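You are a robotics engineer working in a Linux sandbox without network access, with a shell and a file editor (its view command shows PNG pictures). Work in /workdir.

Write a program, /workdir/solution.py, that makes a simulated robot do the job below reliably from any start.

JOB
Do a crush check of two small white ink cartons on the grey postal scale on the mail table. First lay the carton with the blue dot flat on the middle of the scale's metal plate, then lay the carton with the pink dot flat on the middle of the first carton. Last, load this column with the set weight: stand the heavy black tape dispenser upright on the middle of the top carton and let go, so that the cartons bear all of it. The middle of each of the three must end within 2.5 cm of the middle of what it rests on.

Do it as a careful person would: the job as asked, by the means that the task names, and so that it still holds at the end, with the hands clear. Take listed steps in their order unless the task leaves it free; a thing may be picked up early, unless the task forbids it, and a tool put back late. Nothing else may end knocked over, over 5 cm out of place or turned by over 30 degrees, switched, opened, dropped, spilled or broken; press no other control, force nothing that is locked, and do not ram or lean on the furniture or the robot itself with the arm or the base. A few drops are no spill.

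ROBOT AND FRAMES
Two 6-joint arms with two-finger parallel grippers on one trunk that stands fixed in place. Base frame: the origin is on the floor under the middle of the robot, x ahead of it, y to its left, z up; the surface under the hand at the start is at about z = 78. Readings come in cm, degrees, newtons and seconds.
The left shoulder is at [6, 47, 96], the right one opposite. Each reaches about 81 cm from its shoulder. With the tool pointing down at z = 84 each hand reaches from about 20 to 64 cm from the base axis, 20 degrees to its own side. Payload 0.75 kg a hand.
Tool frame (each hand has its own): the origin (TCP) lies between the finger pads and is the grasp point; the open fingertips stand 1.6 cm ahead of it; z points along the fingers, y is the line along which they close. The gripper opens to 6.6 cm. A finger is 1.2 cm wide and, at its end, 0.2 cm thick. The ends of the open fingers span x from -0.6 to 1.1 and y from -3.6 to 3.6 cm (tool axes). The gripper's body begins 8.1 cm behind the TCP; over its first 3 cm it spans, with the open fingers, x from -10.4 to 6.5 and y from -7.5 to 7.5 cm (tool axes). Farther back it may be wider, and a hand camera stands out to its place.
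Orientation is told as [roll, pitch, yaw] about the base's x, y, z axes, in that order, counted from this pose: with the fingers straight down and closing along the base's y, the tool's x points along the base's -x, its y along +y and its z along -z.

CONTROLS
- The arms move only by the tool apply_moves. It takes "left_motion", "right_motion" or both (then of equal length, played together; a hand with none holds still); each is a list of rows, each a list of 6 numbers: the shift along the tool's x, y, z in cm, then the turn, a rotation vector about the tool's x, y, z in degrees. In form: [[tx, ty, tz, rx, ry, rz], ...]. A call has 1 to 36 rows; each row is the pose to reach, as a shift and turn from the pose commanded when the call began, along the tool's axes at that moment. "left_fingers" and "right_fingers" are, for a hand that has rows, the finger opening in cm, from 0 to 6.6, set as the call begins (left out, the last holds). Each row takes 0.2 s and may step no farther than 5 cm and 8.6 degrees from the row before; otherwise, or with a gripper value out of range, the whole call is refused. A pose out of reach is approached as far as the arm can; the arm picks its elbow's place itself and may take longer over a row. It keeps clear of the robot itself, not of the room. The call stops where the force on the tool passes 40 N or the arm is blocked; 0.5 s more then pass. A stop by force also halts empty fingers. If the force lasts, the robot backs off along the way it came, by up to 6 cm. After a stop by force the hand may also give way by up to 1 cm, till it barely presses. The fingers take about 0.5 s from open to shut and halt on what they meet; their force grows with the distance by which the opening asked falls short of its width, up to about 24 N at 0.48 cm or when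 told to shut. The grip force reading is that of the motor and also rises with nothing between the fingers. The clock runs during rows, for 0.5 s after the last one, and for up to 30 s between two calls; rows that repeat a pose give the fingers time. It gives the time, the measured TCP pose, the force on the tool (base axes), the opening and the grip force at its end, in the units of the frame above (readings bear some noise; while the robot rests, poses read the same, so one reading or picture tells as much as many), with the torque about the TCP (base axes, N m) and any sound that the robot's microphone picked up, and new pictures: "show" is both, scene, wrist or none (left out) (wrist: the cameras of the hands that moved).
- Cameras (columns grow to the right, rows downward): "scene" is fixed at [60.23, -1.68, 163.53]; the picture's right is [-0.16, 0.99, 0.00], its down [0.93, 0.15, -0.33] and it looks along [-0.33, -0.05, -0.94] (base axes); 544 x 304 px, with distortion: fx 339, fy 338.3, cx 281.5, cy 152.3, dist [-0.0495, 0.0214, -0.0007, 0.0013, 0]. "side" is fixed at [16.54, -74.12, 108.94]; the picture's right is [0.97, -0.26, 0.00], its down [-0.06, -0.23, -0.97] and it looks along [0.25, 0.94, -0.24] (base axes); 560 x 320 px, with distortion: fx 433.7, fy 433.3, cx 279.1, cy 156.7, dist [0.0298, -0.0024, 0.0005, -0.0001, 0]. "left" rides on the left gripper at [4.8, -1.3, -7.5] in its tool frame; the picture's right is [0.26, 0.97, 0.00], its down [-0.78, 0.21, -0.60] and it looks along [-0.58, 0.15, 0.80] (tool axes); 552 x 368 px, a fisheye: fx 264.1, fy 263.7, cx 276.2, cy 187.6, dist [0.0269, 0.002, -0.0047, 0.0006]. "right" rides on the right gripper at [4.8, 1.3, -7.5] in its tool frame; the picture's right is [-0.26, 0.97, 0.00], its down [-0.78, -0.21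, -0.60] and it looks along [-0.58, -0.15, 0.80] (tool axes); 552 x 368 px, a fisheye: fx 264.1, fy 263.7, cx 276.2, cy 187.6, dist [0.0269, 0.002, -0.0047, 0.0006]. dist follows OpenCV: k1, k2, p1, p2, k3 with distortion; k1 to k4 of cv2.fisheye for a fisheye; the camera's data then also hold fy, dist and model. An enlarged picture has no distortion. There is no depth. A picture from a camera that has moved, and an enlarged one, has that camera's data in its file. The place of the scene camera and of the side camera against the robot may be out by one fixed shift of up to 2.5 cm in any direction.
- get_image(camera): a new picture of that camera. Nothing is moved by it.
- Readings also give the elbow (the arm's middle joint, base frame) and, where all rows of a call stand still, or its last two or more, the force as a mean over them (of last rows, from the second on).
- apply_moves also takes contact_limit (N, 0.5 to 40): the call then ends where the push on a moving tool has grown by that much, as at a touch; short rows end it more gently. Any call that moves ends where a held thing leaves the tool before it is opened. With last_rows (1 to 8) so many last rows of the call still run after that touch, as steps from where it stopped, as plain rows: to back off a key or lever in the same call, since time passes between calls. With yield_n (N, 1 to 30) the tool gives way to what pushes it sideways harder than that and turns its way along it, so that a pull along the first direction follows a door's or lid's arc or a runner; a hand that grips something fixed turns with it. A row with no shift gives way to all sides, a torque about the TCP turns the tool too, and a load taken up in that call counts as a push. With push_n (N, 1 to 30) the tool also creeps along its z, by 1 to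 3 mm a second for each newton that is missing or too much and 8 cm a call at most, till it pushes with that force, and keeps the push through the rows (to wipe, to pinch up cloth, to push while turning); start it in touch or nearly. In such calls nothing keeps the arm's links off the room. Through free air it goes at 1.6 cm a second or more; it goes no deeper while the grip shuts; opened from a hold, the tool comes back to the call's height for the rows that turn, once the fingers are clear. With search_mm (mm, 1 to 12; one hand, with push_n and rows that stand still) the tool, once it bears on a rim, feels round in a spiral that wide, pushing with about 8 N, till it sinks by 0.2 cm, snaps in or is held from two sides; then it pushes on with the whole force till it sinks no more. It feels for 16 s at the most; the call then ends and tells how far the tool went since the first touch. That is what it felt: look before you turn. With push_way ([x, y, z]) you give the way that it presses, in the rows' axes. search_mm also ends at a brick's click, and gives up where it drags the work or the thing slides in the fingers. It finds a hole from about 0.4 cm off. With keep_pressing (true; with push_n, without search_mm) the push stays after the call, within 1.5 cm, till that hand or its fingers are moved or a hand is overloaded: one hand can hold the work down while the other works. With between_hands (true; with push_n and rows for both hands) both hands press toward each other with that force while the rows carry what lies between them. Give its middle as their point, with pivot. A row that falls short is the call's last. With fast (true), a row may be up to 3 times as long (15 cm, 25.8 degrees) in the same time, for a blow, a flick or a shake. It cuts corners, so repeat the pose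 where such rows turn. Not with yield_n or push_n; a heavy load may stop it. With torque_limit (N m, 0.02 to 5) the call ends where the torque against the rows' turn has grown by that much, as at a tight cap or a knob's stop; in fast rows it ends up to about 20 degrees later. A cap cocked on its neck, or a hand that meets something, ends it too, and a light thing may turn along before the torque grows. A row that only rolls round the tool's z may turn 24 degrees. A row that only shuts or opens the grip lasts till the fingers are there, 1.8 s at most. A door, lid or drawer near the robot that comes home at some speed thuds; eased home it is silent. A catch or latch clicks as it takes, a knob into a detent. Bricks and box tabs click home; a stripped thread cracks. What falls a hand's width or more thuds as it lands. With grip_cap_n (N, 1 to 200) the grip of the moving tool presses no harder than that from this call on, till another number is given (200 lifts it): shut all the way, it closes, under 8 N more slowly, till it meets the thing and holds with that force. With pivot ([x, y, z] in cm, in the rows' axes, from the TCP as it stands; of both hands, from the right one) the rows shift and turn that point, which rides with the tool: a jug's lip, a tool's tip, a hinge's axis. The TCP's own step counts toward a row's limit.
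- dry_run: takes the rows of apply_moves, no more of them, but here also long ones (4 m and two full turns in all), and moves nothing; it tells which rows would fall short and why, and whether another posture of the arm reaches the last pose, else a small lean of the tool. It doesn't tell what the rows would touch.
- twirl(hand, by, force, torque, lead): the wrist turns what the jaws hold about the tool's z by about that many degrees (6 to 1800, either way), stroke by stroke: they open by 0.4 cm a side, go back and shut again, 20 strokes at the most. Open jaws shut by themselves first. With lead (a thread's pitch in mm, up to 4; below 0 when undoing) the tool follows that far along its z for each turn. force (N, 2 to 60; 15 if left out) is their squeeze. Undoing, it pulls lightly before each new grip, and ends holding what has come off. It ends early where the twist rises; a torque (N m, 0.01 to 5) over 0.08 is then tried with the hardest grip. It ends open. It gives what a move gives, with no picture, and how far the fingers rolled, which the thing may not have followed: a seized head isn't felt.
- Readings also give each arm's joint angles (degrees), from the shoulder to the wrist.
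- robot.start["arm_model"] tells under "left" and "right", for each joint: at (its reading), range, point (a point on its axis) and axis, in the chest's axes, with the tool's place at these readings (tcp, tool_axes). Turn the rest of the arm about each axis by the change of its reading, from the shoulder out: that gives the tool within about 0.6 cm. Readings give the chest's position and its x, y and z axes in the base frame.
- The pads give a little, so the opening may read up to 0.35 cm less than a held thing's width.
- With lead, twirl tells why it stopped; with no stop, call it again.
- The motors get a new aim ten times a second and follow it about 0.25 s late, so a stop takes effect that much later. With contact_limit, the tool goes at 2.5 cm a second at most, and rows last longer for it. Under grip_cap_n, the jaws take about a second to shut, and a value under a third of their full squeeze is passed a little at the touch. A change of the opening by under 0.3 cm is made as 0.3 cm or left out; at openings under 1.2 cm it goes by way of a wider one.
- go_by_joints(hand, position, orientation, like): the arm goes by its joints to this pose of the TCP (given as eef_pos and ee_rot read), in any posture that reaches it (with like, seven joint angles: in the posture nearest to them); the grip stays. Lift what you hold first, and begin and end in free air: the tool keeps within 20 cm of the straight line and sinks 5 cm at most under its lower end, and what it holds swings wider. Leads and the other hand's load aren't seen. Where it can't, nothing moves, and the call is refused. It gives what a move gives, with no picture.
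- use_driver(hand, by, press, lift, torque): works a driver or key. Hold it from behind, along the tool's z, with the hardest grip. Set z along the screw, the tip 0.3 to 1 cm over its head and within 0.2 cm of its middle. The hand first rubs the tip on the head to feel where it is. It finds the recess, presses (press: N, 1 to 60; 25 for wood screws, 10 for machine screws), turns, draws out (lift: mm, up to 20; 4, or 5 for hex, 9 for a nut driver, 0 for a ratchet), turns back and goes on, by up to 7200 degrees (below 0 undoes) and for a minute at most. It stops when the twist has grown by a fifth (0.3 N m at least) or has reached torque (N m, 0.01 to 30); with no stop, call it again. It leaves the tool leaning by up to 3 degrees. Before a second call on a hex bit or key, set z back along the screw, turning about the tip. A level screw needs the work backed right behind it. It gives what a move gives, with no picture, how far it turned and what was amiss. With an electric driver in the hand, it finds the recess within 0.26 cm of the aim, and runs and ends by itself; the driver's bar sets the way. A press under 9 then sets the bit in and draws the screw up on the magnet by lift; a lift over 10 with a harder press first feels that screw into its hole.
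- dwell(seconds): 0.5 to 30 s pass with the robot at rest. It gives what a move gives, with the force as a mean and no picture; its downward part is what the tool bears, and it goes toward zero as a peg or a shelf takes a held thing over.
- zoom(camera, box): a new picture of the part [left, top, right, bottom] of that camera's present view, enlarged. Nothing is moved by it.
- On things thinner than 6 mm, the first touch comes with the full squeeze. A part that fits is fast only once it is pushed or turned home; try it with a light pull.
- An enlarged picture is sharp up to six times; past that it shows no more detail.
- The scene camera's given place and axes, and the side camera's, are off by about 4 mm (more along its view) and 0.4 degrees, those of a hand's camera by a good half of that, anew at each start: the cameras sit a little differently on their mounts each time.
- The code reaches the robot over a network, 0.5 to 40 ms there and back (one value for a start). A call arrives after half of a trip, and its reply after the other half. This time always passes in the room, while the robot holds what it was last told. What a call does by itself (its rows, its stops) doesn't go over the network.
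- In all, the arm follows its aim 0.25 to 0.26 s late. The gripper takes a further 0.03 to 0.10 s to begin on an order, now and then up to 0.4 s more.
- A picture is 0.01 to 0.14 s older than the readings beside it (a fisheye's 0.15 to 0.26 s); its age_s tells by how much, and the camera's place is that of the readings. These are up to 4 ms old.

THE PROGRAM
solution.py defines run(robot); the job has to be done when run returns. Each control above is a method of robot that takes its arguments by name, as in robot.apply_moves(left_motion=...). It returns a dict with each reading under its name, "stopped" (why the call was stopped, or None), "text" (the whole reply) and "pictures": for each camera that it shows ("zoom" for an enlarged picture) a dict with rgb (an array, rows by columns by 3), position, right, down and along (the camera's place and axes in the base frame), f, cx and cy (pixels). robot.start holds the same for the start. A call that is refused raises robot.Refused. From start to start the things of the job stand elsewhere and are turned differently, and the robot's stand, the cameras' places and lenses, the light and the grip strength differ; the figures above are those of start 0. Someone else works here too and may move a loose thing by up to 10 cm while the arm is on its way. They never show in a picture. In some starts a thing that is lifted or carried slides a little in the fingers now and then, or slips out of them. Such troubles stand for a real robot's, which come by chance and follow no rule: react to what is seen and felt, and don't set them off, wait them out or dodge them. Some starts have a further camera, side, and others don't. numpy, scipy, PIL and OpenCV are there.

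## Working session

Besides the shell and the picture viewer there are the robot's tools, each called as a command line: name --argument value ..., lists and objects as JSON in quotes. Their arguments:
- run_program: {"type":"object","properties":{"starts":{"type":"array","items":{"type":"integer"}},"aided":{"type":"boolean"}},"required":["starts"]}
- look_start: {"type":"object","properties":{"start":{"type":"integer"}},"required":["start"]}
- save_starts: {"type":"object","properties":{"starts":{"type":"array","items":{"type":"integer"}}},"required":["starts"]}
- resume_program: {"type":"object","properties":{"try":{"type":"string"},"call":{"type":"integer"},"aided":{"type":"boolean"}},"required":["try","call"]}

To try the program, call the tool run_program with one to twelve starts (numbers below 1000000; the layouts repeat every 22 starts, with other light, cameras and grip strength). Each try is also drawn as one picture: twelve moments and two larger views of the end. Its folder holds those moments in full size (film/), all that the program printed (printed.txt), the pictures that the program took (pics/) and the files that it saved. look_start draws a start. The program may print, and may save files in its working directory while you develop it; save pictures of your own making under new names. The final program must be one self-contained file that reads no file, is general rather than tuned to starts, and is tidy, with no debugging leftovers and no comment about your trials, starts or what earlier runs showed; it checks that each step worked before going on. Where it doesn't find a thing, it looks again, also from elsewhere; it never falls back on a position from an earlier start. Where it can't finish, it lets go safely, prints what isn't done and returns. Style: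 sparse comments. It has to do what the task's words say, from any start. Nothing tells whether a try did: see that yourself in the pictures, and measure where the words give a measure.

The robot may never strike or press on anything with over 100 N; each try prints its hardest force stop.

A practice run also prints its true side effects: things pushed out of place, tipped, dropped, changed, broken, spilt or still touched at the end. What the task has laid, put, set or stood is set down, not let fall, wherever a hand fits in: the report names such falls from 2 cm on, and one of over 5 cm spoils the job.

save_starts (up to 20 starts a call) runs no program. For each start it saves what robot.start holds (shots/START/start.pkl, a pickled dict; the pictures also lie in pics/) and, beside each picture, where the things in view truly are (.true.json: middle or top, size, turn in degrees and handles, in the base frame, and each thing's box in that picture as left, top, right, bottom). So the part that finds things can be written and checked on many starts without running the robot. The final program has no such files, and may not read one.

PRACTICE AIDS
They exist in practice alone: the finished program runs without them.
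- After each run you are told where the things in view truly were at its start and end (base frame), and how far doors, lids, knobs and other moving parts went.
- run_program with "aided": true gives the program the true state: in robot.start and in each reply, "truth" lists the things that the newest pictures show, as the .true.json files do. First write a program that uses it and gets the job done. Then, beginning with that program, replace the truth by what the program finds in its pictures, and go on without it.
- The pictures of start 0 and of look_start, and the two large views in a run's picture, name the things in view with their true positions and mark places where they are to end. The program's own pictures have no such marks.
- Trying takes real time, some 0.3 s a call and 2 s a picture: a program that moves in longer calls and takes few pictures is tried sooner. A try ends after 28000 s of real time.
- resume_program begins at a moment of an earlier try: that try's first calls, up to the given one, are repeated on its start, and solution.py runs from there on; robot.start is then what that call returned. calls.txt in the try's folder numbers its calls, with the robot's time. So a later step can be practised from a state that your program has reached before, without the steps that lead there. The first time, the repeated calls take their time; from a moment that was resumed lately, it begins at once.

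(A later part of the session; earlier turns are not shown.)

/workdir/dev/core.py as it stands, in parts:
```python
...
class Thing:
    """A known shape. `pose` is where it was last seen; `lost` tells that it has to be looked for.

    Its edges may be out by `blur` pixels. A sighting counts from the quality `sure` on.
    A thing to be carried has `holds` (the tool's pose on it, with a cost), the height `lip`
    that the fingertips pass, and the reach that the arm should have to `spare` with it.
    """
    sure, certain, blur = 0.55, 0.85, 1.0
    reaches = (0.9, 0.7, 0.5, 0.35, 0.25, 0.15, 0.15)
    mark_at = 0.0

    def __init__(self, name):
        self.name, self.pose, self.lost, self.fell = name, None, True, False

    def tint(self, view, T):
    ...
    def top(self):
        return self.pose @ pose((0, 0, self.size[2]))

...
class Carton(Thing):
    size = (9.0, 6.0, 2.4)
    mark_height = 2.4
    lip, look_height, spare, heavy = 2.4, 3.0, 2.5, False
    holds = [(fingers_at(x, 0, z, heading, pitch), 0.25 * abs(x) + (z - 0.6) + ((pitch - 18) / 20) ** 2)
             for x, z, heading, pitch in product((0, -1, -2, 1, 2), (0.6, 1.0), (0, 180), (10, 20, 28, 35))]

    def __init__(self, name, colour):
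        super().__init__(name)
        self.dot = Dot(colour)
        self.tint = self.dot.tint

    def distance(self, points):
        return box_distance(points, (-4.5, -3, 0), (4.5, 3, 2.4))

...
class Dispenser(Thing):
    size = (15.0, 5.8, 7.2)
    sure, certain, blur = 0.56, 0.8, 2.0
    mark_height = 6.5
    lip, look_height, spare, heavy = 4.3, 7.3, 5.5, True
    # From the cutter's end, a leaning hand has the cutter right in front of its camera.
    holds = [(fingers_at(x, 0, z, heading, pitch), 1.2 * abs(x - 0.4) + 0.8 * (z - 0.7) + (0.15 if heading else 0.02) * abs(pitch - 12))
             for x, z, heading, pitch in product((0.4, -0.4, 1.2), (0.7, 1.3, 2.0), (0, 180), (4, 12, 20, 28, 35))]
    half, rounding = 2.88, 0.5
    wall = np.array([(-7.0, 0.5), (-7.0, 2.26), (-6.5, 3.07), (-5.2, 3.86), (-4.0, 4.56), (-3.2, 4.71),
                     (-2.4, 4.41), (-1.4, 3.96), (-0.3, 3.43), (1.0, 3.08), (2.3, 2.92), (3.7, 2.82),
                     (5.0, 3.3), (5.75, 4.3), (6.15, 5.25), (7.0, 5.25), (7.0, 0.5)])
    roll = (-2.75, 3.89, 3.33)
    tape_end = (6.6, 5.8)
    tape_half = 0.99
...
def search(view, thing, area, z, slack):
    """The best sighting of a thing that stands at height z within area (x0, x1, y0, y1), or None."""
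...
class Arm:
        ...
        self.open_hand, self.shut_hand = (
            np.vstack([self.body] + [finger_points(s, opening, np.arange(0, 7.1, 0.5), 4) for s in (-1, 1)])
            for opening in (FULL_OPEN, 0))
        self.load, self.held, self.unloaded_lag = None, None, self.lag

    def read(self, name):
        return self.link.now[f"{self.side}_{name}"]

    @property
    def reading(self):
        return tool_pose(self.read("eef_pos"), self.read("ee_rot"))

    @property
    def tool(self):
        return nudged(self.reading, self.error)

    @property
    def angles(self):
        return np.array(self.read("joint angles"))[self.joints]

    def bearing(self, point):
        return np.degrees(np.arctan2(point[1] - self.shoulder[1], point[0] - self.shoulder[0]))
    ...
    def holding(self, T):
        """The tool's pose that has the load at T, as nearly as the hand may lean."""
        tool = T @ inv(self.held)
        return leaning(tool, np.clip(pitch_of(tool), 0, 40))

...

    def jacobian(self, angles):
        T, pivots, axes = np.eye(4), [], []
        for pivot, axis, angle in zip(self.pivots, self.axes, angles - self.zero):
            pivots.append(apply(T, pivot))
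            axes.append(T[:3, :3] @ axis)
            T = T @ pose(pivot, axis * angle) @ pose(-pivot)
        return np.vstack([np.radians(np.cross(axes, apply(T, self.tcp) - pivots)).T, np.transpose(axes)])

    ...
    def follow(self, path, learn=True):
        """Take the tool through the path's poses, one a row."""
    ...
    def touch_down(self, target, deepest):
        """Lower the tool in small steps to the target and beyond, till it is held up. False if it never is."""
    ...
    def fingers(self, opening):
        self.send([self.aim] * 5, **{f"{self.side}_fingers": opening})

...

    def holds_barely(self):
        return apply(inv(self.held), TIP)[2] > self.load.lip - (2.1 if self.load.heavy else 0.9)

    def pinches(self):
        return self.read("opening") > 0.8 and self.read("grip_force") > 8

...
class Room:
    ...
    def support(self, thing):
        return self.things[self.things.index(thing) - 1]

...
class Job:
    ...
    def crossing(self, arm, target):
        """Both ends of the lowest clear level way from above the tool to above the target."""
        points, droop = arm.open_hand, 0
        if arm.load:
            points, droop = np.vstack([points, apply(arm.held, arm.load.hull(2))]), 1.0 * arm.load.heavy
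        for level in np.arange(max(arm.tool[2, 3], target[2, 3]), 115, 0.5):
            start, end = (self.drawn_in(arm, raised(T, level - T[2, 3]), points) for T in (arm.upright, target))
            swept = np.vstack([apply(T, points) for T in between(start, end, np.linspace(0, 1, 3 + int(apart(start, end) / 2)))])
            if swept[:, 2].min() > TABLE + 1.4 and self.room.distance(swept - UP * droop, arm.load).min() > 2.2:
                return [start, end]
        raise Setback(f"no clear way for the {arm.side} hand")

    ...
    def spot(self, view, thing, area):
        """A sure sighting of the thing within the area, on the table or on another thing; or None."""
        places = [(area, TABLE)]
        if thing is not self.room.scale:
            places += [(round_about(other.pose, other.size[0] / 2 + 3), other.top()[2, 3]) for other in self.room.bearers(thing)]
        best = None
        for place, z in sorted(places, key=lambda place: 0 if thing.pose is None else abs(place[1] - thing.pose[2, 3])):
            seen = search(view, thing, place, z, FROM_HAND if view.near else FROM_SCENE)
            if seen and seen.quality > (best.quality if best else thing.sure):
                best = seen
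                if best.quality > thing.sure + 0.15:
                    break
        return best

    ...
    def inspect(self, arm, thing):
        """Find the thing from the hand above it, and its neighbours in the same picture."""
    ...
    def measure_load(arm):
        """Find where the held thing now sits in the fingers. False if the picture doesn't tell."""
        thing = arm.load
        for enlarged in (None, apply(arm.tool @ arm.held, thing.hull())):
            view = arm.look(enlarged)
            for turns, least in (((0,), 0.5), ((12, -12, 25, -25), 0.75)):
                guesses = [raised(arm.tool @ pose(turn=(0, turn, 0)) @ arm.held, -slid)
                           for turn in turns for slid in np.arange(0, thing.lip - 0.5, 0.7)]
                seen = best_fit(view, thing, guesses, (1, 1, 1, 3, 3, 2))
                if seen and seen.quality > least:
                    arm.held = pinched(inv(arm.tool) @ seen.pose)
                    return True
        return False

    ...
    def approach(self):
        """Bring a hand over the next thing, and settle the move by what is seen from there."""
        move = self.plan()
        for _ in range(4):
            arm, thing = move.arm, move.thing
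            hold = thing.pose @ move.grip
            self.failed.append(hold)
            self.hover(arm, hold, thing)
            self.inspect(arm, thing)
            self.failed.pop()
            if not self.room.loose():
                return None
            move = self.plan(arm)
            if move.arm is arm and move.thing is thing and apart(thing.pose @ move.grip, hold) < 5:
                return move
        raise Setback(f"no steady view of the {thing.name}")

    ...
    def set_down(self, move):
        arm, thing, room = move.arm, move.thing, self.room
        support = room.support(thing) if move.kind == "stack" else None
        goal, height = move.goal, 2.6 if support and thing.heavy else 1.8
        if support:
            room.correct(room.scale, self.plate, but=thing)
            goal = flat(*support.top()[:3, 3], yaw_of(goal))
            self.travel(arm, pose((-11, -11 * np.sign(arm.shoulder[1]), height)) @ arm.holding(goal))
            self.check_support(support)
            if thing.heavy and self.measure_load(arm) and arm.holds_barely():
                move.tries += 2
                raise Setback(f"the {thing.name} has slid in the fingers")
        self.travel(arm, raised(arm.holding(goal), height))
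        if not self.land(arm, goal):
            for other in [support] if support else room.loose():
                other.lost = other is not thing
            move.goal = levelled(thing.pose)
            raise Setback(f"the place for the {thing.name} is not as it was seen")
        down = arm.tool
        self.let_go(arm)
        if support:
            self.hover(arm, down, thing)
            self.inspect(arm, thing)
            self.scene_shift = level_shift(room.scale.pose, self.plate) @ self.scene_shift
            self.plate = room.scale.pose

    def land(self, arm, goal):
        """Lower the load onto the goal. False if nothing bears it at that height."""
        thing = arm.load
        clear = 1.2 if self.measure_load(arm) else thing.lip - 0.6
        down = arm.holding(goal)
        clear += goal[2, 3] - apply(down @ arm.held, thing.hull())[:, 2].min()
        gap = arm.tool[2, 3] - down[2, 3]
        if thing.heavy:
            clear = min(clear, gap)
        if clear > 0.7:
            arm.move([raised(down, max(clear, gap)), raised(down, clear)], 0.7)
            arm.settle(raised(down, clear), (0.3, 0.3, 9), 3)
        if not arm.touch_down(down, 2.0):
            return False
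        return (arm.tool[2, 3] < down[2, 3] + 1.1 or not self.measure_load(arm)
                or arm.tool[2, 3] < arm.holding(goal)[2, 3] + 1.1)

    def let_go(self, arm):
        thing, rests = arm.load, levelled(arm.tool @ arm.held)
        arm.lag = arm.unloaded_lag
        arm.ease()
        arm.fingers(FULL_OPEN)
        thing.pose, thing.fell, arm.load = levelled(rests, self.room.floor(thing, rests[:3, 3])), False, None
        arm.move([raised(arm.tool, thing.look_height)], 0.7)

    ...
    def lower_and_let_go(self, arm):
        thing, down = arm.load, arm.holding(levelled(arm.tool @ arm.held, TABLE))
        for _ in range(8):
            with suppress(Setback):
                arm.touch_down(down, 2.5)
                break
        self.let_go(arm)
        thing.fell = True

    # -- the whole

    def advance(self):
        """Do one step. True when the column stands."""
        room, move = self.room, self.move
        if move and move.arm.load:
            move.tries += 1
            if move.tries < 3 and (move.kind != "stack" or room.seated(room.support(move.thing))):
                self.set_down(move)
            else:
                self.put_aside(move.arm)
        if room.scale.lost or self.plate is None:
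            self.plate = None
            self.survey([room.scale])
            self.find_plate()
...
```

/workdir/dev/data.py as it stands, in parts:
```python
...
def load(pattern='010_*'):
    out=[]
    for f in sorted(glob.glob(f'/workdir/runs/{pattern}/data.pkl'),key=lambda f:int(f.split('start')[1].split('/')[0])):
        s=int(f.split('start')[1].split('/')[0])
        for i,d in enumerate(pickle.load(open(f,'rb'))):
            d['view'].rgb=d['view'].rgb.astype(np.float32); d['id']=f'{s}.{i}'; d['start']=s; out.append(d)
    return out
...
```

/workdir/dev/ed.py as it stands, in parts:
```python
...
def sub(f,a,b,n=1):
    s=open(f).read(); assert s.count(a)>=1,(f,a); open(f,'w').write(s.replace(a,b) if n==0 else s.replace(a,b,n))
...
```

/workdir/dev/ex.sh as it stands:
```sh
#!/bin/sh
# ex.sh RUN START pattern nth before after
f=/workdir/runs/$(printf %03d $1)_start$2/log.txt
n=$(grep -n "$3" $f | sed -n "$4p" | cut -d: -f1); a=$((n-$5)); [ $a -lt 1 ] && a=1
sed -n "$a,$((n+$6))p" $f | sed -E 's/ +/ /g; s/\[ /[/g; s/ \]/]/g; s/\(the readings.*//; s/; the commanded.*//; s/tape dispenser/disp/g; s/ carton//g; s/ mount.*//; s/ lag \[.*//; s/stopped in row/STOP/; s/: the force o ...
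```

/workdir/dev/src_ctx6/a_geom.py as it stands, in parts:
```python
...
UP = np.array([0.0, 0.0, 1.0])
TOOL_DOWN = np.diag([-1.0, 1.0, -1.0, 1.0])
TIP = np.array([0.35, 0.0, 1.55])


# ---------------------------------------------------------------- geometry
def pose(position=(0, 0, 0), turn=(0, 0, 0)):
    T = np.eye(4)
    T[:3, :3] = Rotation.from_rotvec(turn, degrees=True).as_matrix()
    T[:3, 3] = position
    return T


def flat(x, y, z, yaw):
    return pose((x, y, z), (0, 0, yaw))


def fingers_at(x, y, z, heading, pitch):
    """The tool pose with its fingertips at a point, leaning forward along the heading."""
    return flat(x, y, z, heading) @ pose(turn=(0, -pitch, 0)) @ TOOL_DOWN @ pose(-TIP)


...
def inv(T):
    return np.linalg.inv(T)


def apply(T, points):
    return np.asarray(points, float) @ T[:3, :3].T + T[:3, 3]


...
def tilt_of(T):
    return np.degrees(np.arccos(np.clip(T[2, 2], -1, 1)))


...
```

```bash
cd /workdir/runs; python3 - <<'E'
import re,glob
for f in sorted(glob.glob('*/log.txt')):
    L=open(f).read().split('\n'); plan=''
    for i,l in enumerate(L):
        if l.startswith('plan'): plan=l
        if 'left the tool' in l or 'has slipped' in l:
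            nm=re.search(r'plan \w+ (blue carton|pink carton|tape dispenser)',plan)
            nxt=next((re.search(r'TRUE.*',x)[0] for x in L[i:i+60] if nm and nm[1] in x and 'TRUE' in x),'')
            print(f[:-8],re.sub(r' from.*','',plan)[5:],'|',re.sub(r' +',' ',l)[:52],nxt)
E
cat /workdir/dev/t_plan.py; cat /workdir/dev/ed.py
```

```text
011_start1 relay tape dispenser right x0.4 z0.7 p12 h0 c1.9 |  #112 198.9s r 17r [ 37.42 -20.36 84.59] F[10. 10.4  TRUE(36.7,-21.4,78.0 y-0 t0)@124
011_start1 relay tape dispenser right x0.4 z0.7 p12 h0 c1.9 | PRINT the right arm stopped: stopped in row 6 (right TRUE(36.7,-21.4,78.0 y-0 t0)@124
011_start1 relay tape dispenser right x0.4 z0.7 p12 h0 c1.9 |  #139 245.2s r 17r [38.79 -8.71 84.05] F[6.8 8.2 0.5 TRUE(38.7,-15.7,78.0 y13 t0)@151
011_start1 relay tape dispenser right x0.4 z0.7 p12 h0 c1.9 | PRINT the right arm stopped: stopped in row 11 (righ TRUE(38.7,-15.7,78.0 y13 t0)@151
011_start1 relay tape dispenser right x0.4 z0.7 p12 h0 c1.8 |  #163 286.9s r 14r [ 39.15 -10.83 84.34] F[13.1 17.3 TRUE(38.3,-11.4,78.0 y12 t0)@174
011_start1 relay tape dispenser right x0.4 z0.7 p12 h0 c1.8 | PRINT the right arm stopped: stopped in row 8 (right TRUE(38.3,-11.4,78.0 y12 t0)@174
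011_start1 relay tape dispenser right x0.4 z0.7 p12 h0 c1.7 |  #202 356.6s r 5r [40.66 -0.48 89.2 ] F[-3.3 -5.5 -1 TRUE(40.4,-1.6,78.0 y-6 t0)@209
011_start1 relay tape dispenser right x0.4 z0.7 p12 h0 c1.7 | PRINT the right arm stopped: stopped in row 5 (right TRUE(40.4,-1.6,78.0 y-6 t0)@209
011_start2 relay tape dispenser right x0.4 z0.7 p12 h0 c4.2 |  #64 136.3s r 25r [37.18 -9.44 84.34] F[4.2 5.3 1.6] TRUE(36.8,-10.3,78.0 y61 t0)@76
011_start2 relay tape dispenser right x0.4 z0.7 p12 h0 c4.2 | PRINT the right arm stopped: stopped in row 20 (righ TRUE(36.8,-10.3,78.0 y61 t0)@76
019_start4 stack tape dispenser left x0.4 z0.7 p12 h180 c0.8 |  #125 214.7s l 27r [36.35 -0.53 92.64] F[ 2.4 -3.3 1 TRUE(36.2,-0.8,78.0 y83 t0)@132
019_start4 stack tape dispenser left x0.4 z0.7 p12 h180 c0.8 | PRINT the left arm stopped: stopped in row 9 (left h TRUE(36.2,-0.8,78.0 y83 t0)@132
019_start4 stack tape dispenser left x0.4 z0.7 p12 h180 c0.0 |  #303 530.1s l 23r [39.36 3.68 91.74] F[-2.6 4.1 -1. TRUE(39.7,3.5,78.0 y166 t0)@310
019_start4 stack tape dispenser left x0.4 z0.7 p12 h180 c0.0 | PRINT the left arm stopped: stopped in row 8 (left h TRUE(39.7,3.5,78.0 y166 t0)@310
023_start4 stack blue carton left x0.0 z0.6 p20 h0 c0.0 |  #26 48.5s l 12r [47.36 19.57 87.15] F[ 3.7 -1.2 0.6 TRUE(45.3,16.7,82.3 y-30 t0)@33
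025_start9 stack tape dispenser left x0.4 z0.7 p35 h0 c1.0 |  #125 220.0s l 11r [33.55 -2.85 90.22] F[ 0.4 3.5 -1 TRUE(33.0,-3.5,78.0 y-32 t0)@132
027_start13 stack tape dispenser left x0.4 z0.7 p12 h180 c0.6 |  #109 192.6s l 11r [33.77 1.14 88.32] F[ 1.4 -0.7 0. TRUE(33.6,0.9,78.0 y75 t0)@116
027_start15 relay blue carton right x-2.0 z0.6 p20 h0 c2.0 |  #22 50.9s r 4r [ 32.09 -15.98 83.04] F[-0.5 -0.5 -0 TRUE(33.7,-16.0,78.0 y0 t0)@29
028_start104 stack tape dispenser left x0.4 z0.7 p35 h0 c1.6 |  #169 318.0s l 11r [33.43 -3.54 90.5 ] F[0.8 0.3 1.1 TRUE(33.0,-3.8,78.0 y-33 t0)@176
028_start110 relay blue carton right x0.0 z0.6 p10 h0 c4.1 |  #23 45.4s r 27r [ 35.49 -13.66 84.8 ] F[-4.1 -5.9 - TRUE(35.9,-13.8,78.0 y52 t0)@30
030_start116 stack pink carton left x-2.0 z1.0 p28 h0 c2.3 |  #81 156.9s l 14r [38.79 1.45 89.08] F[ 2.6 -1.7 0.3 TRUE(38.2,-1.8,79.6 y-90 t22)@88
from util import *
import time
class R: 
    start=pickle.load(open('/workdir/shots/0/start.pkl','rb'))
def desc(m):
    T=m.grip; tip=apply(T,TIP); pitch=np.degrees(np.arccos(-T[2,2]))
    return f"{m.thing.name[0]}:{m.kind[:3]} {m.arm.side[0]} x{tip[0]:.1f} z{tip[2]:.1f} p{pitch:.0f}{'R' if m.thing.name[0]=='t' and abs(yaw_of(T@TOOL_DOWN))>90 else ''} c{m.cost:.1f}"+(f" L{m.arm.lever(m.thing.pose@T):.0f}>{m.arm.lever(m.goal@T):.0f} d{REACH-m.arm.spare(m.thing.pose@T):.0f}>{REACH-m.arm.spare(m.goal@T):.0f}" if m.thing.heavy else f" d{REACH-m.arm.spare(m.thing.pose@T):.1f}")+(f" ->({m.goal[0,3]:.0f},{m.goal[1,3]:.0f},{yaw_of(m.goal):.0f})" if m.kind!='stack' else '')
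def solve(G):
    link=Link(R); arms=[Arm(link,'left'),Arm(link,'right')]; room=Room()
    for th,k in zip(room.things,('scale','blue','pink','disp')): th.pose=G[k]; th.lost=False
    room.bound(); P=Planner(room,arms,arms[0],[]); out=[]
    for _ in range(12):
        if not room.loose(): return True,out
        m=P.next_move()
        if m is None: return False,out+[room.loose()[0].name+' STUCK']
        out.append(desc(m)); m.thing.pose=m.goal
    return False,out+['LOOP']
if __name__=='__main__':
  for s in range(22):
    t=time.time(); ok,out=solve(truth(s)); print(s,' | '.join(out),f'{time.time()-t:.1f}s')
C,B,D,A,P,J=('/workdir/src/'+n for n in('c_things.py','b_view.py','d_find.py','e_arm.py','f_plan.py','g_job.py'))
def sub(f,a,b,n=1):
    s=open(f).read(); assert s.count(a)>=1,(f,a); open(f,'w').write(s.replace(a,b) if n==0 else s.replace(a,b,n))
def between(f,a,b,new):
    s=open(f).read(); i=s.index(a); j=s.index(b,i) if b else len(s); open(f,'w').write(s[:i]+new+s[j:])
```

```bash
cd /workdir/dev; cp -r ../src src_ctx7; python3 t_plan.py > /tmp/plan_before.txt; cat > /tmp/e.py <<'E'
from ed import *
sub(C,'''    holds = [(fingers_at(x, 0, z, heading, pitch), 0.25 * abs(x) + (z - 0.6) + ((pitch - 18) / 20) ** 2)
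             for x, z, heading, pitch in product((0, -1, -2, 1, 2), (0.6, 1.0), (0, 180), (10, 20, 28, 35))]
''','''    swings = (12, -12, 25, -25, 40, -40)
    holds = [(flat(0, 0, 0, heading) @ fingers_at(x, 0, z, 0, pitch), 0.9 * abs(x - 0.3) + (z - 0.6) + ((pitch - 18) / 20) ** 2)
             for x, z, heading, pitch in product((0.3, -0.3, -1.1, -2, 1.1, 2), (0.6, 1.0), (0, 180), (10, 20, 28, 35))]
''')
sub(C,'''    lip, look_height, spare, heavy = 4.3, 7.3, 5.5, True
''','''    lip, look_height, spare, heavy = 4.3, 7.3, 5.5, True
    swings = ()
''')
sub(C,'''    A thing to be carried has `holds` (the tool's pose on it, with a cost), the height `lip`
    that the fingertips pass, and the reach that the arm should have to `spare` with it.
''','''    A thing to be carried has `holds` (the tool's pose on it, with a cost), the height `lip` that the
    fingertips pass, the reach that the arm should have to `spare`, and the `swings` it may make in the fingers.
''')
sub('/workdir/src/a_geom.py','TIP = np.array([0.35, 0.0, 1.55])\n','TIP = np.array([0.35, 0.0, 1.55])\nPADS = np.array([0.35, 0.0, 0.6])\n')
sub(A,'''    def jacobian(self, angles):''','''    @property
    def swing(self):
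        """How far an end of a light load sinks if it swings round a hold off its middle."""
        return 0 if self.load.heavy else np.clip(4 * abs(apply(inv(self.held), PADS)[0]) - 3, 0, 4)

    def jacobian(self, angles):''')
sub(J,"1.0 * arm.load.heavy\n","1.0 if arm.load.heavy else arm.swing\n")
sub(J,"if seen and seen.quality > (best.quality if best else thing.sure):\n                best = seen","if seen and seen.quality > (best.quality if best else thing.sure) and abs(seen.pose[2, 3] - z) < 2.4:\n                best = seen")
sub(J,"((12, -12, 25, -25), 0.75)","(thing.swings, 0.75)")
sub(J,'''            if thing.heavy and self.measure_load(arm) and arm.holds_barely():
''','''            if arm.holds_barely() if self.measure_load(arm) else arm.swing > 0:
''')
sub(J,'''            self.inspect(arm, thing)
            self.scene_shift''','''            self.inspect(arm, thing)
            # Heights are hard to tell from above, so an odd one is checked from afar.
            thing.lost |= abs(thing.pose[2, 3] - support.top()[2, 3]) > 1.2
            self.scene_shift''')
sub(J,"clear = 1.2 if self.measure_load(arm) else thing.lip - 0.6\n","clear = 1.2 if self.measure_load(arm) else thing.lip - 0.6 + arm.swing\n")
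sub(J,'''        return (arm.tool[2, 3] < down[2, 3] + 1.1 or not self.measure_load(arm)
                or arm.tool[2, 3] < arm.holding(goal)[2, 3] + 1.1)
''','''        if arm.tool[2, 3] < down[2, 3] + 1.1:
            return True
        doubt = 1.1 if self.measure_load(arm) else thing.lip - 0.6
        return arm.tool[2, 3] < arm.holding(goal)[2, 3] + doubt
''')
sub(J,'''                arm.touch_down(down, 2.5)
                break
        self.let_go(arm)
        thing.fell = True
''','''                arm.touch_down(down, 2.5)
                if arm.swing > 0 and arm.tool[2, 3] > down[2, 3] + 1.2:
                    self.lay_flat(arm, down)
                break
        self.let_go(arm)
        thing.fell = True

    @staticmethod
    def lay_flat(arm, down):
        """A carton that has swung down touches with one end first. Turn it level round that end."""
        x, _, z = apply(inv(arm.held), PADS)
        radius, away = np.hypot(abs(x) + arm.load.size[0] / 2, z), np.sign(x) * (down @ arm.held)[:3, 0]
        angles = np.linspace(np.arcsin(min(0.97, (arm.tool[2, 3] - down[2, 3] + z) / radius)), np.arcsin(z / radius), 10)
        for angle in angles[1:]:
            T = pose(radius * (np.cos(angle) - np.cos(angles[0])) * away + (radius * np.sin(angle) - z) * UP) @ down
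            arm.follow([T], learn=False)
            if arm.tool[2, 3] > T[2, 3] + 1.5:
                return
''')
sub(A,'''    def holds_barely(self):
        return apply(inv(self.held), TIP)[2] > self.load.lip - (2.1 if self.load.heavy else 0.9)
''','''    def holds_barely(self):
        """Whether the load has slid far out of the fingers, or has turned too far to be set down level."""
        return (apply(inv(self.held), TIP)[2] > self.load.lip - (2.1 if self.load.heavy else 0.9)
                or tilt_of(self.upright @ self.held) > 8)
''')
E
python3 /tmp/e.py 2>&1 || PYTHONPATH=/workdir/dev:$PYTHONPATH python3 /tmp/e.py; sh build.sh; python3 t_plan.py > /tmp/plan_after.txt; cut -d'|' -f1-4 /tmp/plan_before.txt | sed 's/| t:.*//' | cut -c1-170; echo; cat /tmp/plan_after.txt | sed 's/| t:.*//' | cut -c1-190
```

```text
Traceback (most recent call last):
  File "/tmp/e.py", line 1, in <module>
    from ed import *
ModuleNotFoundError: No module named 'ed'
0 b:rel r x0.0 z0.6 p10 c4.1 d45.6 ->(34,-16,105) | b:sta l x1.0 z0.6 p35 c1.1 d56.3 | p:sta l x0.0 z0.6 p20 c0.0 d56.0 
1 b:rel r x0.0 z0.6 p20 c1.5 d45.5 ->(36,-7,-30) | b:sta l x0.0 z0.6 p20 c0.0 d55.7 | p:sta l x-2.0 z0.6 p28 c1.0 d55.8 
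2 b:sta l x0.0 z0.6 p35 c1.0 d57.1 | p:pul r x-2.7 z2.4 p45 c8.3 d56.3 ->(54,-1,0) | p:rel r x-2.0 z0.6 p35 c3.0 d57.1 ->(42,-1,0) | p:sta l x0.0 z0.6 p20 c0.0 d55.9 
3 b:sta l x0.0 z0.6 p20 c0.0 d54.9 | p:pul l x5.5 z2.4 p45 c4.1 d57.4 ->(49,-1,0) | p:sta l x0.0 z0.6 p35 c1.1 d57.1 
4 b:sta l x0.0 z0.6 p20 c0.0 d50.7 | p:sta l x-1.0 z0.6 p35 c1.2 d56.7 
5 b:sta l x-2.0 z0.6 p20 c0.5 d54.8 | p:rel r x-1.0 z0.6 p28 c3.2 d57.2 ->(36,-6,-15) | p:sta l x0.0 z0.6 p20 c0.0 d56.1 
6 b:rel r x-2.0 z0.6 p20 c2.8 d43.2 ->(34,-10,-30) | b:sta l x0.0 z0.6 p28 c0.2 d56.0 | p:sta l x-2.0 z1.0 p20 c2.9 d57.6 
7 b:sta l x-2.0 z0.6 p28 c1.9 d54.8 | p:sta l x0.0 z0.6 p35 c1.1 d57.1 
8 b:rel r x0.0 z0.6 p20 c1.5 d50.7 ->(36,-6,-15) | b:sta l x0.0 z0.6 p20 c0.0 d56.1 | p:rel r x-1.0 z0.6 p20 c3.2 d49.6 ->(36,-6,-15) | p:sta l x0.0 z0.6 p20 c0.0 d56.1 
9 b:sta l x-2.0 z1.0 p28 c2.3 d55.4 | p:rel r x0.0 z0.6 p28 c2.2 d53.9 ->(42,0,0) | p:sta l x0.0 z0.6 p20 c0.0 d54.6 
10 b:sta l x0.0 z0.6 p28 c0.3 d56.2 | p:pul l x5.5 z2.4 p45 c3.7 d56.7 ->(48,-1,0) | p:sta l x-1.0 z0.6 p28 c0.9 d57.2 
11 b:rel r x0.0 z0.6 p20 c1.4 d38.6 ->(36,-4,0) | b:sta l x0.0 z0.6 p20 c0.0 d55.8 | p:pul l x5.5 z2.4 p45 c3.1 d54.5 ->(44,1,0) | p:sta l x-1.0 z0.6 p20 c1.0 d55.3 
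12 b:sta l x0.0 z0.6 p20 c0.0 d52.9 | p:sta l x-2.0 z1.0 p35 c2.8 d52.8 
13 b:sta l x0.0 z0.6 p20 c0.0 d48.7 | p:pul l x5.5 z2.4 p45 c3.9 d56.7 ->(54,4,0) | p:sta l x0.0 z0.6 p28 c0.6 d57.1 
14 b:sta l x-2.0 z1.0 p28 c2.7 d57.3 | p:pul r x-2.7 z2.4 p45 c10.6 d57.6 ->(57,-2,0) | p:rel r x-2.0 z0.6 p35 c5.2 d58.1 ->(42,-1,0) | p:sta l x0.0 z0.6 p20 c0.0 d55.9 
15 b:rel r x-1.0 z0.6 p28 c2.0 d35.4 ->(36,-6,-15) | b:sta l x0.0 z0.6 p20 c0.0 d56.1 | p:rel r x0.0 z0.6 p20 c1.6 d53.2 ->(36,-6,-15) | p:sta l x0.0 z0.6 p20 c0.0 d56.1 
16 b:rel r x0.0 z0.6 p20 c1.5 d40.1 ->(36,-6,-15) | b:sta l x0.0 z0.6 p20 c0.0 d56.1 | p:rel r x-1.0 z0.6 p28 c2.3 d48.8 ->(36,-6,-15) | p:sta l x0.0 z0.6 p20 c0.0 d56.1 
17 b:rel r x0.0 z0.6 p20 c1.5 d49.1 ->(36,-6,-15) | b:sta l x0.0 z0.6 p20 c0.0 d56.1 | p:rel r x-2.0 z0.6 p28 c2.6 d50.2 ->(36,-6,-15) | p:sta l x0.0 z0.6 p20 c0.0 d56.1 
18 b:sta l x0.0 z0.6 p20 c0.0 d55.1 | p:rel r x-1.0 z0.6 p28 c2.1 d51.8 ->(42,-1,0) | p:sta l x0.0 z0.6 p20 c0.0 d55.9 
19 b:rel r x0.0 z0.6 p20 c1.5 d39.4 ->(36,-6,-15) | b:sta l x0.0 z0.6 p20 c0.0 d56.1 | p:rel r x0.0 z0.6 p28 c2.2 d57.0 ->(36,-6,-15) | p:sta l x0.0 z0.6 p20 c0.0 d56.1 
20 b:sta l x0.0 z0.6 p28 c0.8 d57.4 | p:rel r x0.0 z0.6 p20 c2.4 d55.0 ->(36,-6,-15) | p:sta l x0.0 z0.6 p20 c0.0 d56.1 
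21 b:sta l x0.0 z0.6 p20 c0.0 d53.4 | p:pul l x5.5 z2.4 p45 c5.1 d57.5 ->(50,-1,0) | p:sta l x0.0 z0.6 p35 c1.5 d57.0 

0 b:rel r x0.3 z0.6 p10 c4.3 d45.8 ->(34,-15,90) | b:sta l x-0.3 z0.6 p35 c1.1 d57.3 | p:sta l x0.3 z0.6 p20 c0.1 d56.1 
1 b:rel r x0.3 z0.6 p20 c1.5 d45.7 ->(36,-7,-30) | b:sta l x0.3 z0.6 p20 c0.0 d56.0 | p:sta l x0.3 z0.6 p28 c1.2 d57.0 
2 b:sta l x0.3 z0.6 p35 c1.1 d57.2 | p:pul r x-2.7 z2.4 p45 c9.8 d56.3 ->(54,-1,0) | p:pul r x5.5 z2.4 p45 c3.1 d56.5 ->(48,-1,0) | p:sta l x0.3 z0.6 p35 c1.0 d56.8 
3 b:sta l x0.3 z0.6 p20 c0.0 d55.0 | p:pul l x5.5 z2.4 p45 c4.1 d57.4 ->(49,-1,0) | p:sta l x0.3 z0.6 p35 c1.1 d57.3 
4 b:sta l x0.3 z0.6 p20 c0.0 d50.8 | p:sta l x0.3 z0.6 p35 c1.6 d57.4 
5 b:sta l x0.3 z0.6 p20 c0.9 d55.8 | p:rel r x0.3 z0.6 p35 c3.4 d56.5 ->(36,-6,-30) | p:sta l x0.3 z0.6 p20 c0.0 d55.1 
6 b:rel r x-1.1 z0.6 p28 c3.9 d42.2 ->(34,-10,-30) | b:sta l x0.3 z0.6 p28 c0.3 d56.2 | p:pul r x5.5 z2.4 p33 c2.4 d53.8 ->(36,-3,0) | p:sta l x0.3 z0.6 p20 c0.8 d55.6 
7 b:sta l x-2.0 z0.6 p28 c3.5 d54.8 | p:sta l x0.3 z0.6 p35 c1.1 d57.3 
8 b:rel r x0.3 z0.6 p20 c1.6 d50.9 ->(36,-6,-30) | b:sta l x0.3 z0.6 p20 c0.0 d55.1 | p:rel r x-1.1 z1.0 p20 c4.4 d49.5 ->(36,-6,-30) | p:sta l x0.3 z0.6 p20 c0.0 d55.1 
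9 b:sta l x-2.0 z1.0 p28 c3.9 d55.4 | p:rel r x0.3 z0.6 p28 c2.6 d54.1 ->(42,0,0) | p:sta l x0.3 z0.6 p20 c0.0 d54.8 
10 b:sta l x0.3 z0.6 p28 c0.3 d56.3 | p:pul l x5.5 z2.4 p45 c3.7 d56.7 ->(48,-1,0) | p:sta l x0.3 z0.6 p35 c0.9 d56.7 
11 b:rel r x0.3 z0.6 p20 c1.4 d38.7 ->(36,-4,0) | b:sta l x0.3 z0.6 p20 c0.0 d55.9 | p:pul l x5.5 z2.4 p45 c3.1 d54.5 ->(44,1,0) | p:sta l x0.3 z0.6 p20 c1.1 d56.0 
12 b:sta l x0.3 z0.6 p20 c0.0 d53.0 | p:pul l x5.5 z2.4 p45 c2.2 d55.3 ->(40,1,0) | p:sta l x0.3 z0.6 p20 c0.5 d53.3 
13 b:sta l x0.3 z0.6 p20 c0.0 d48.9 | p:pul l x5.5 z2.4 p45 c4.0 d56.7 ->(54,4,0) | p:sta l x0.3 z0.6 p28 c0.6 d57.3 
14 b:pul r x5.5 z2.4 p20 c1.8 d54.9 ->(37,-2,0) | b:sta l x0.3 z0.6 p20 c0.0 d54.2 | p:pul r x-2.7 z2.4 p45 c12.2 d57.6 ->(57,-2,0) | p:rel r x-2.0 z0.6 p35 c6.8 d58.1 ->(42,-1,0) | p:sta l 
15 b:rel r x-1.1 z0.6 p28 c3.1 d35.3 ->(36,-6,-30) | b:sta l x0.3 z0.6 p20 c0.0 d55.1 | p:rel r x0.3 z0.6 p20 c1.7 d53.5 ->(36,-6,-30) | p:sta l x0.3 z0.6 p20 c0.0 d55.1 
16 b:rel r x0.3 z0.6 p20 c1.5 d40.3 ->(36,-6,-30) | b:sta l x0.3 z0.6 p20 c0.0 d55.1 | p:rel r x0.3 z0.6 p35 c2.6 d48.0 ->(36,-6,-30) | p:sta l x0.3 z0.6 p20 c0.0 d55.1 
17 b:rel r x0.3 z0.6 p20 c1.5 d49.3 ->(36,-6,-30) | b:sta l x0.3 z0.6 p20 c0.0 d55.1 | p:rel r x-0.3 z0.6 p35 c3.1 d49.7 ->(36,-6,-30) | p:sta l x0.3 z0.6 p20 c0.0 d55.1 
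18 b:sta l x0.3 z0.6 p20 c0.0 d55.3 | p:rel r x0.3 z0.6 p35 c2.4 d51.1 ->(42,-1,0) | p:sta l x0.3 z0.6 p20 c0.0 d56.0 
19 b:rel r x0.3 z0.6 p20 c1.5 d39.5 ->(36,-6,-30) | b:sta l x0.3 z0.6 p20 c0.0 d55.1 | p:rel r x0.3 z0.6 p28 c2.4 d57.2 ->(36,-6,-30) | p:sta l x0.3 z0.6 p20 c0.0 d55.1 
20 b:sta l x0.3 z0.6 p35 c1.0 d56.9 | p:rel r x0.3 z0.6 p20 c2.5 d55.2 ->(36,-6,-30) | p:sta l x0.3 z0.6 p20 c0.0 d55.1 
21 b:sta l x0.3 z0.6 p20 c0.0 d53.5 | p:pul l x5.5 z2.4 p45 c5.1 d57.5 ->(50,-1,0) | p:sta l x0.3 z0.6 p35 c1.5 d57.2 
```

```bash
cd /workdir/dev; cat >> wrap.py <<'E'
import os
if os.path.exists('/workdir/dev/override.py'): exec(open('/workdir/dev/override.py').read())
E
cat > override.py <<'E'
Carton.holds = [(fingers_at(x, 0, z, heading, pitch), 0.25 * abs(x) + (z - 0.6) + ((pitch - 18) / 20) ** 2)
             for x, z, heading, pitch in product((0, -1, -2, 1, 2), (0.6, 1.0), (0, 180), (10, 20, 28, 35))]
E
```

```text
(no output)
```

run_program --starts '[115]' --aided true

```text
start 115: the program ran to its end; ended at 1231 s after 432 calls; force stops 0; side effects: desk tape tipped; desk tape was dropped, not set down; picture: runs/031_start115/film.png
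truly, at the start (base frame, cm): cyan ink box middle [36.8, -3.2, 79.2], turned 90.0 degrees; postal scale pan top [51.0, 12.0, 82.4], turned -90.0 degrees; magenta ink box middle [55.4, -4.9, 79.2], turned 90.0 degrees; tape dispenser middle [43.2, -19.1, 81.6], turned -180.0 degrees; disc duplicator check button middle [64.7, -22.3, 95.5], slid to -0.0 (shut 0.0, open 0.2); blunt pencil middle [52.0, -35.2, 78.4], turned -93.0 degrees; disc duplicator copy button middle [64.7, -19.0, 95.5], slid to -0.0 (shut 0.0, open 0.2); blunt pencil middle [55.0, -35.2, 78.4], turned -84.0 degrees; disc duplicator power switch middle [69.0, -22.0, 98.5], turned to -7.0 degrees (shut -7.0, open 7.0); postal scale unit switch middle [38.8, 5.0, 81.5], turned to -7.0 degrees (shut -7.0, open 7.0); postal scale tare button middle [38.8, 17.2, 81.3], slid to -0.0 (shut 0.0, open 0.2); postal scale power button middle [38.8, 19.8, 81.3], slid to -0.0 (shut 0.0, open 0.2); duplicator master tray middle [70.7, -16.0, 87.3], slid to 0.0 (shut 0.0, open 14.5); scale pan middle [51.0, 12.0, 82.1], slid to 0.05 (shut -0.1, open 0.7); postal scale middle [48.0, 12.0, 79.5], turned -90.0 degrees; duplicator copy tray middle [70.7, -16.0, 80.5], slid to 0.0 (shut 0.0, open 14.5)
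truly, at the end (base frame, cm): cyan ink box middle [51.4, 11.8, 83.5], turned 55.0 degrees; postal scale pan top [51.0, 12.0, 82.3], turned -90.0 degrees; magenta ink box middle [51.3, 12.0, 85.9], turned 54.0 degrees; tape dispenser middle [30.0, -8.9, 80.9], turned 150.0 degrees; coaster with transfer middle [40.0, -61.0, 78.2], turned -85.0 degrees; postal scale power button middle [38.8, 19.8, 81.3], slid to -0.0 (shut 0.0, open 0.2); blunt pencil middle [52.0, -35.2, 78.4], turned -93.0 degrees; postal scale tare button middle [38.8, 17.2, 81.3], slid to -0.0 (shut 0.0, open 0.2); coaster heat press power switch middle [55.5, -54.0, 80.1], turned to -7.0 degrees (shut -7.0, open 7.0); coaster with transfer middle [40.0, -72.0, 78.2], turned -80.0 degrees; blunt pencil middle [55.0, -35.2, 78.4], turned -84.0 degrees
truly, parts that move: disc duplicator check button slides from 0 (shut) to 2 (open) mm: -0 at the start, -0 to -0 on the way, -0 at the end; disc duplicator copy button slides from 0 (shut) to 2 (open) mm: -0 at the start, -0 to -0 on the way, -0 at the end; disc duplicator power switch turns from -7 (shut) to 7 (open) degrees: -7 at the start, -7 to -7 on the way, -7 at the end; postal scale unit switch turns from -7 (shut) to 7 (open) degrees: -7 at the start, -7 to -7 on the way, -7 at the end; postal scale tare button slides from 0 (shut) to 2 (open) mm: -0 at the start, -0 to -0 on the way, -0 at the end; postal scale power button slides from 0 (shut) to 2 (open) mm: -0 at the start, -0 to -0 on the way, -0 at the end; duplicator master tray slides from 0 (shut) to 145 (open) mm: 0 at the start, 0 to 0 on the way, 0 at the end; scale pan slides from -1 (shut) to 7 (open) mm: 0.5 at the start, 0.5 to 2.4 on the way, 0.7 at the end
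stack: blue carton, left hand
relay: pink carton, right hand
stack: pink carton, left hand
relay: tape dispenser, right hand
stack: tape dispenser, left hand
the left arm was stopped
not found: tape dispenser
not found: tape dispenser
not found: tape dispenser
not found: tape dispenser
not found: tape dispenser
not found: tape dispenser
not found: tape dispenser
not found: tape dispenser
not found: tape dispenser
not found: tape dispenser
not found: tape dispenser
not found: tape dispenser
not found: tape dispenser
no way to take the tape dispenser
not done: the tape dispenser is not in place
```

```bash
cd /workdir/dev; ./ex.sh 31 115 "#2[0-9] " 1 0 14;  echo ...; ./ex.sh 31 115 "was stopped" 1 36 22
```

```text
 #20 get_image 'left'}
 best blue: (37.6,-3.0,79.1 y-1 t1.1) m1.00 r0.93 t1.0 s0.83 TRUE(36.9,-3.4,79.2 y-1 t1)@20
 load True moved [-0.24 0. 0.09] [0. -0.32 0.]
SET_DOWN
 #21 36.3s l 11r [35.13 -3.25 90.48] F[3.5 -8.6 -7.3] o5.76 d57 
 #22 39.7s l 14r [38.27 2.63 90.98] F[11.8 -18.2 -2.9] o5.76 d51 
CHECK_SUPPORT
 #23 zoom 'scene'
 search scale z77.5: (23.8,14.3,77.3 y140 t0.1) m0.49 r0.54 s0.90 TRUE(51.0,12.0,78.0 y0 t0)@23
 #24 get_image 'left'}
 best blue: (40.4,1.1,88.8 y-37 t1.1) m1.00 r0.90 t1.0 s0.84 TRUE(39.7,1.1,89.3 y-37 t1)@24
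 load True moved [-0.12 0. 0.05] [0. -0.52 0.]
 #25 45.4s l 12r [49.05 13.91 90.84] F[-15.8 12.3 -2.6] o5.76 d50 
 #26 get_image 'left'}
 best blue: (50.9,12.5,88.7 y-38 t0.8) m1.00 r0.96 t1.0 s0.83 TRUE(50.7,12.4,89.1 y-37 t1)@26
...
 #112 189.2s r 5r [33.62 -3.99 82.18] F[-3.3 -7.6 0.9] o6.60 d52 
 #113 192.7s r 15r [33.47 -4.36 88.41] F[-0.6 -1.7 -8.2] o6.60 d53 
APPROACH
plan stack disp left x0.4 z0.7 p35 h0 c1.9 from (34.2,-4.2,78.0 y-30 t0.0) to (51.4,12.2,86.8 y-37 t0.0)
 #114 197.6s r 21r [25.24 -44.89 104.73] F[10.1 2.9 4.4] o6.60 d34 
 #115 202.9s l 24r [24.5 1.1 92.57] F[0. -2.3 6.9] o6.60 d44 
 #116 get_image 'left'}
 search disp z78.0: (35.4,-4.3,78.4 y-32 t2.1) m0.89 r0.95 s1.00 TRUE(34.1,-4.3,78.0 y-32 t0)@116
 error left [-0.71 0.62 2.51] -> (35.2,-3.5,78.0 y-30 t0.0)
 fit scale: (52.1,14.3,78.0 y3 t0.6) m0.93 r0.81 s0.70 TRUE(51.0,12.0,78.0 y0 t0)@116
 fit scale: (52.2,14.4,78.0 y3 t0.6) m0.80 r0.81 s0.70 TRUE(51.0,12.0,78.0 y0 t0)@116
 fit scale: (52.2,14.4,78.0 y3 t0.6) m0.80 r0.78 s0.70 TRUE(51.0,12.0,78.0 y0 t0)@116
plan stack disp left x0.4 z0.7 p35 h0 c1.6 from (35.2,-3.5,78.0 y-30 t0.0) to (52.2,14.2,87.3 y-33 t0.0)
PRINT stack: disp, left hand
TAKE
LINE_UP
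 #117 208.5s l 19r [35.15 -3.37 87.23] F[0.1 -2.9 6.4] o6.60 d49 
 #118 zoom 'left'
 best disp: (34.7,-3.9,77.7 y-30 t1.9) m0.92 r0.88 t1.0 s0.89 TRUE(34.1,-4.3,78.0 y-32 t0)@118
 error left [-2.34 1.61 2.59] -> (34.6,-4.2,77.8 y-30 t0.0)
 #119 211.2s l 9r [34.42 -3.82 83.97] F[-5.8 14.9 3.9] o6.60 d49 
 #120 212.3s l 3r [34.52 -4.18 84.35] F[-3. 10.1 -2.5] o6.60 d50 
 #121 213.8s l 5r [34.39 -4.2 82.63] F[0.2 -2.2 6.4] o6.60 d49 
 #122 215.3s l 5r [34.27 -4.09 81.29] F[-0.7 0.3 5.6] o6.60 d49 
 #123 216.9s l 5r [34.36 -4.07 79.9] F[-1. 0.3 5.] o6.60 d49 
 fingers 0
 #124 218.6s l 5r [34.39 -4.09 79.9] F[-1.5 -2.1 5.7] o5.76 d49 
LIFT
 #125 220.1s l 5r [33.66 -2.74 79.92] F[8.9 -21.2 -5.9] o5.78 d48 
 #126 221.7s l 5r [33.37 -2.72 80.45] F[1.3 -0.6 -17.4] o5.76 d48 
 #127 223.1s l 4r [33.6 -3.09 82.02] F[6.6 -18. -14.1] o5.76 d48 
 #128 get_image 'left'}
 best disp: (33.7,-3.1,80.0 y-30 t3.4) m1.00 r0.89 t1.0 s0.69 TRUE(33.3,-3.3,80.1 y-32 t0)@128
 load True moved [0.1 0. -0.14] [0. 3.78 0.]
SET_DOWN
 #129 226.5s l 11r [33.5 -3.31 93.] F[-1. 3.5 -0.4] o0.00 d48 STOP 11 (left hand): the held thing left the tool
PRINT the left arm was stopped
RECOVER
 #130 229.2s l 11r [33.54 -3.36 98.91] F[0.7 0.4 -9.3] o0.00 d50 
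 #131 230.0s l 0r [33.47 -3.21 98.98] F[-5. 13.3 -3.1] o0.00 d50 
 fingers 6.6
 #132 232.7s l 5r [33.45 -3.2 98.96] F[1. -2.4 0.3] o6.58 d50 
SURVEY
 #133 236.8s l 18r [25.22 44.9 104.74] F[11. -2.6 4.1] o6.58 d34 
 #134 zoom 'scene'
 #135 zoom 'scene'
 #136 zoom 'scene'
 search disp z78.0: (24.1,-7.5,78.0 y147 t0.1) m0.50 r0.34 s0.63 TRUE(30.0,-8.9,77.3 y-30 t90)@136
 search disp z81.9: None TRUE(30.0,-8.9,77.3 y-30 t90)@136
 search disp z84.4: None TRUE(30.0,-8.9,77.3 y-30 t90)@136
 search disp z86.8: None TRUE(30.0,-8.9,77.3 y-30 t90)@136
 search disp z78.0: (30.6,-10.9,77.9 y-26 t0.1) m0.67 r0.33 s1.00 TRUE(30.0,-8.9,77.3 y-30 t90)@136
 search disp z81.9: (39.6,10.6,82.1 y88 t0.1) m0.53 r0.72 s1.00 TRUE(30.0,-8.9,77.3 y-30 t90)@136
 search disp z84.4: (47.0,20.4,84.4 y-167 t0.0) m0.63 r0.36 s1.00 TRUE(30.0,-8.9,77.3 y-30 t90)@136
 search disp z86.8: (50.3,20.0,86.8 y4 t0.1) m0.65 r0.49 s1.00 TRUE(30.0,-8.9,77.3 y-30 t90)@136
 search disp z78.0: (30.7,-11.0,78.0 y-23 t0.1) m0.80 r0.23 s1.00 TRUE(30.0,-8.9,77.3 y-30 t90)@136
 search disp z81.9: (53.9,22.6,82.0 y5 t0.1) m0.61 r0.39 s1.00 TRUE(30.0,-8.9,77.3 y-30 t90)@136
 search disp z84.4: (43.9,20.5,84.5 y-9 t0.1) m0.61 r0.40 s1.00 TRUE(30.0,-8.9,77.3 y-30 t90)@136
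 search disp z86.8: (41.9,19.6,86.8 y-4 t0.0) m0.66 r0.50 s1.00 TRUE(30.0,-8.9,77.3 y-30 t90)@136
```

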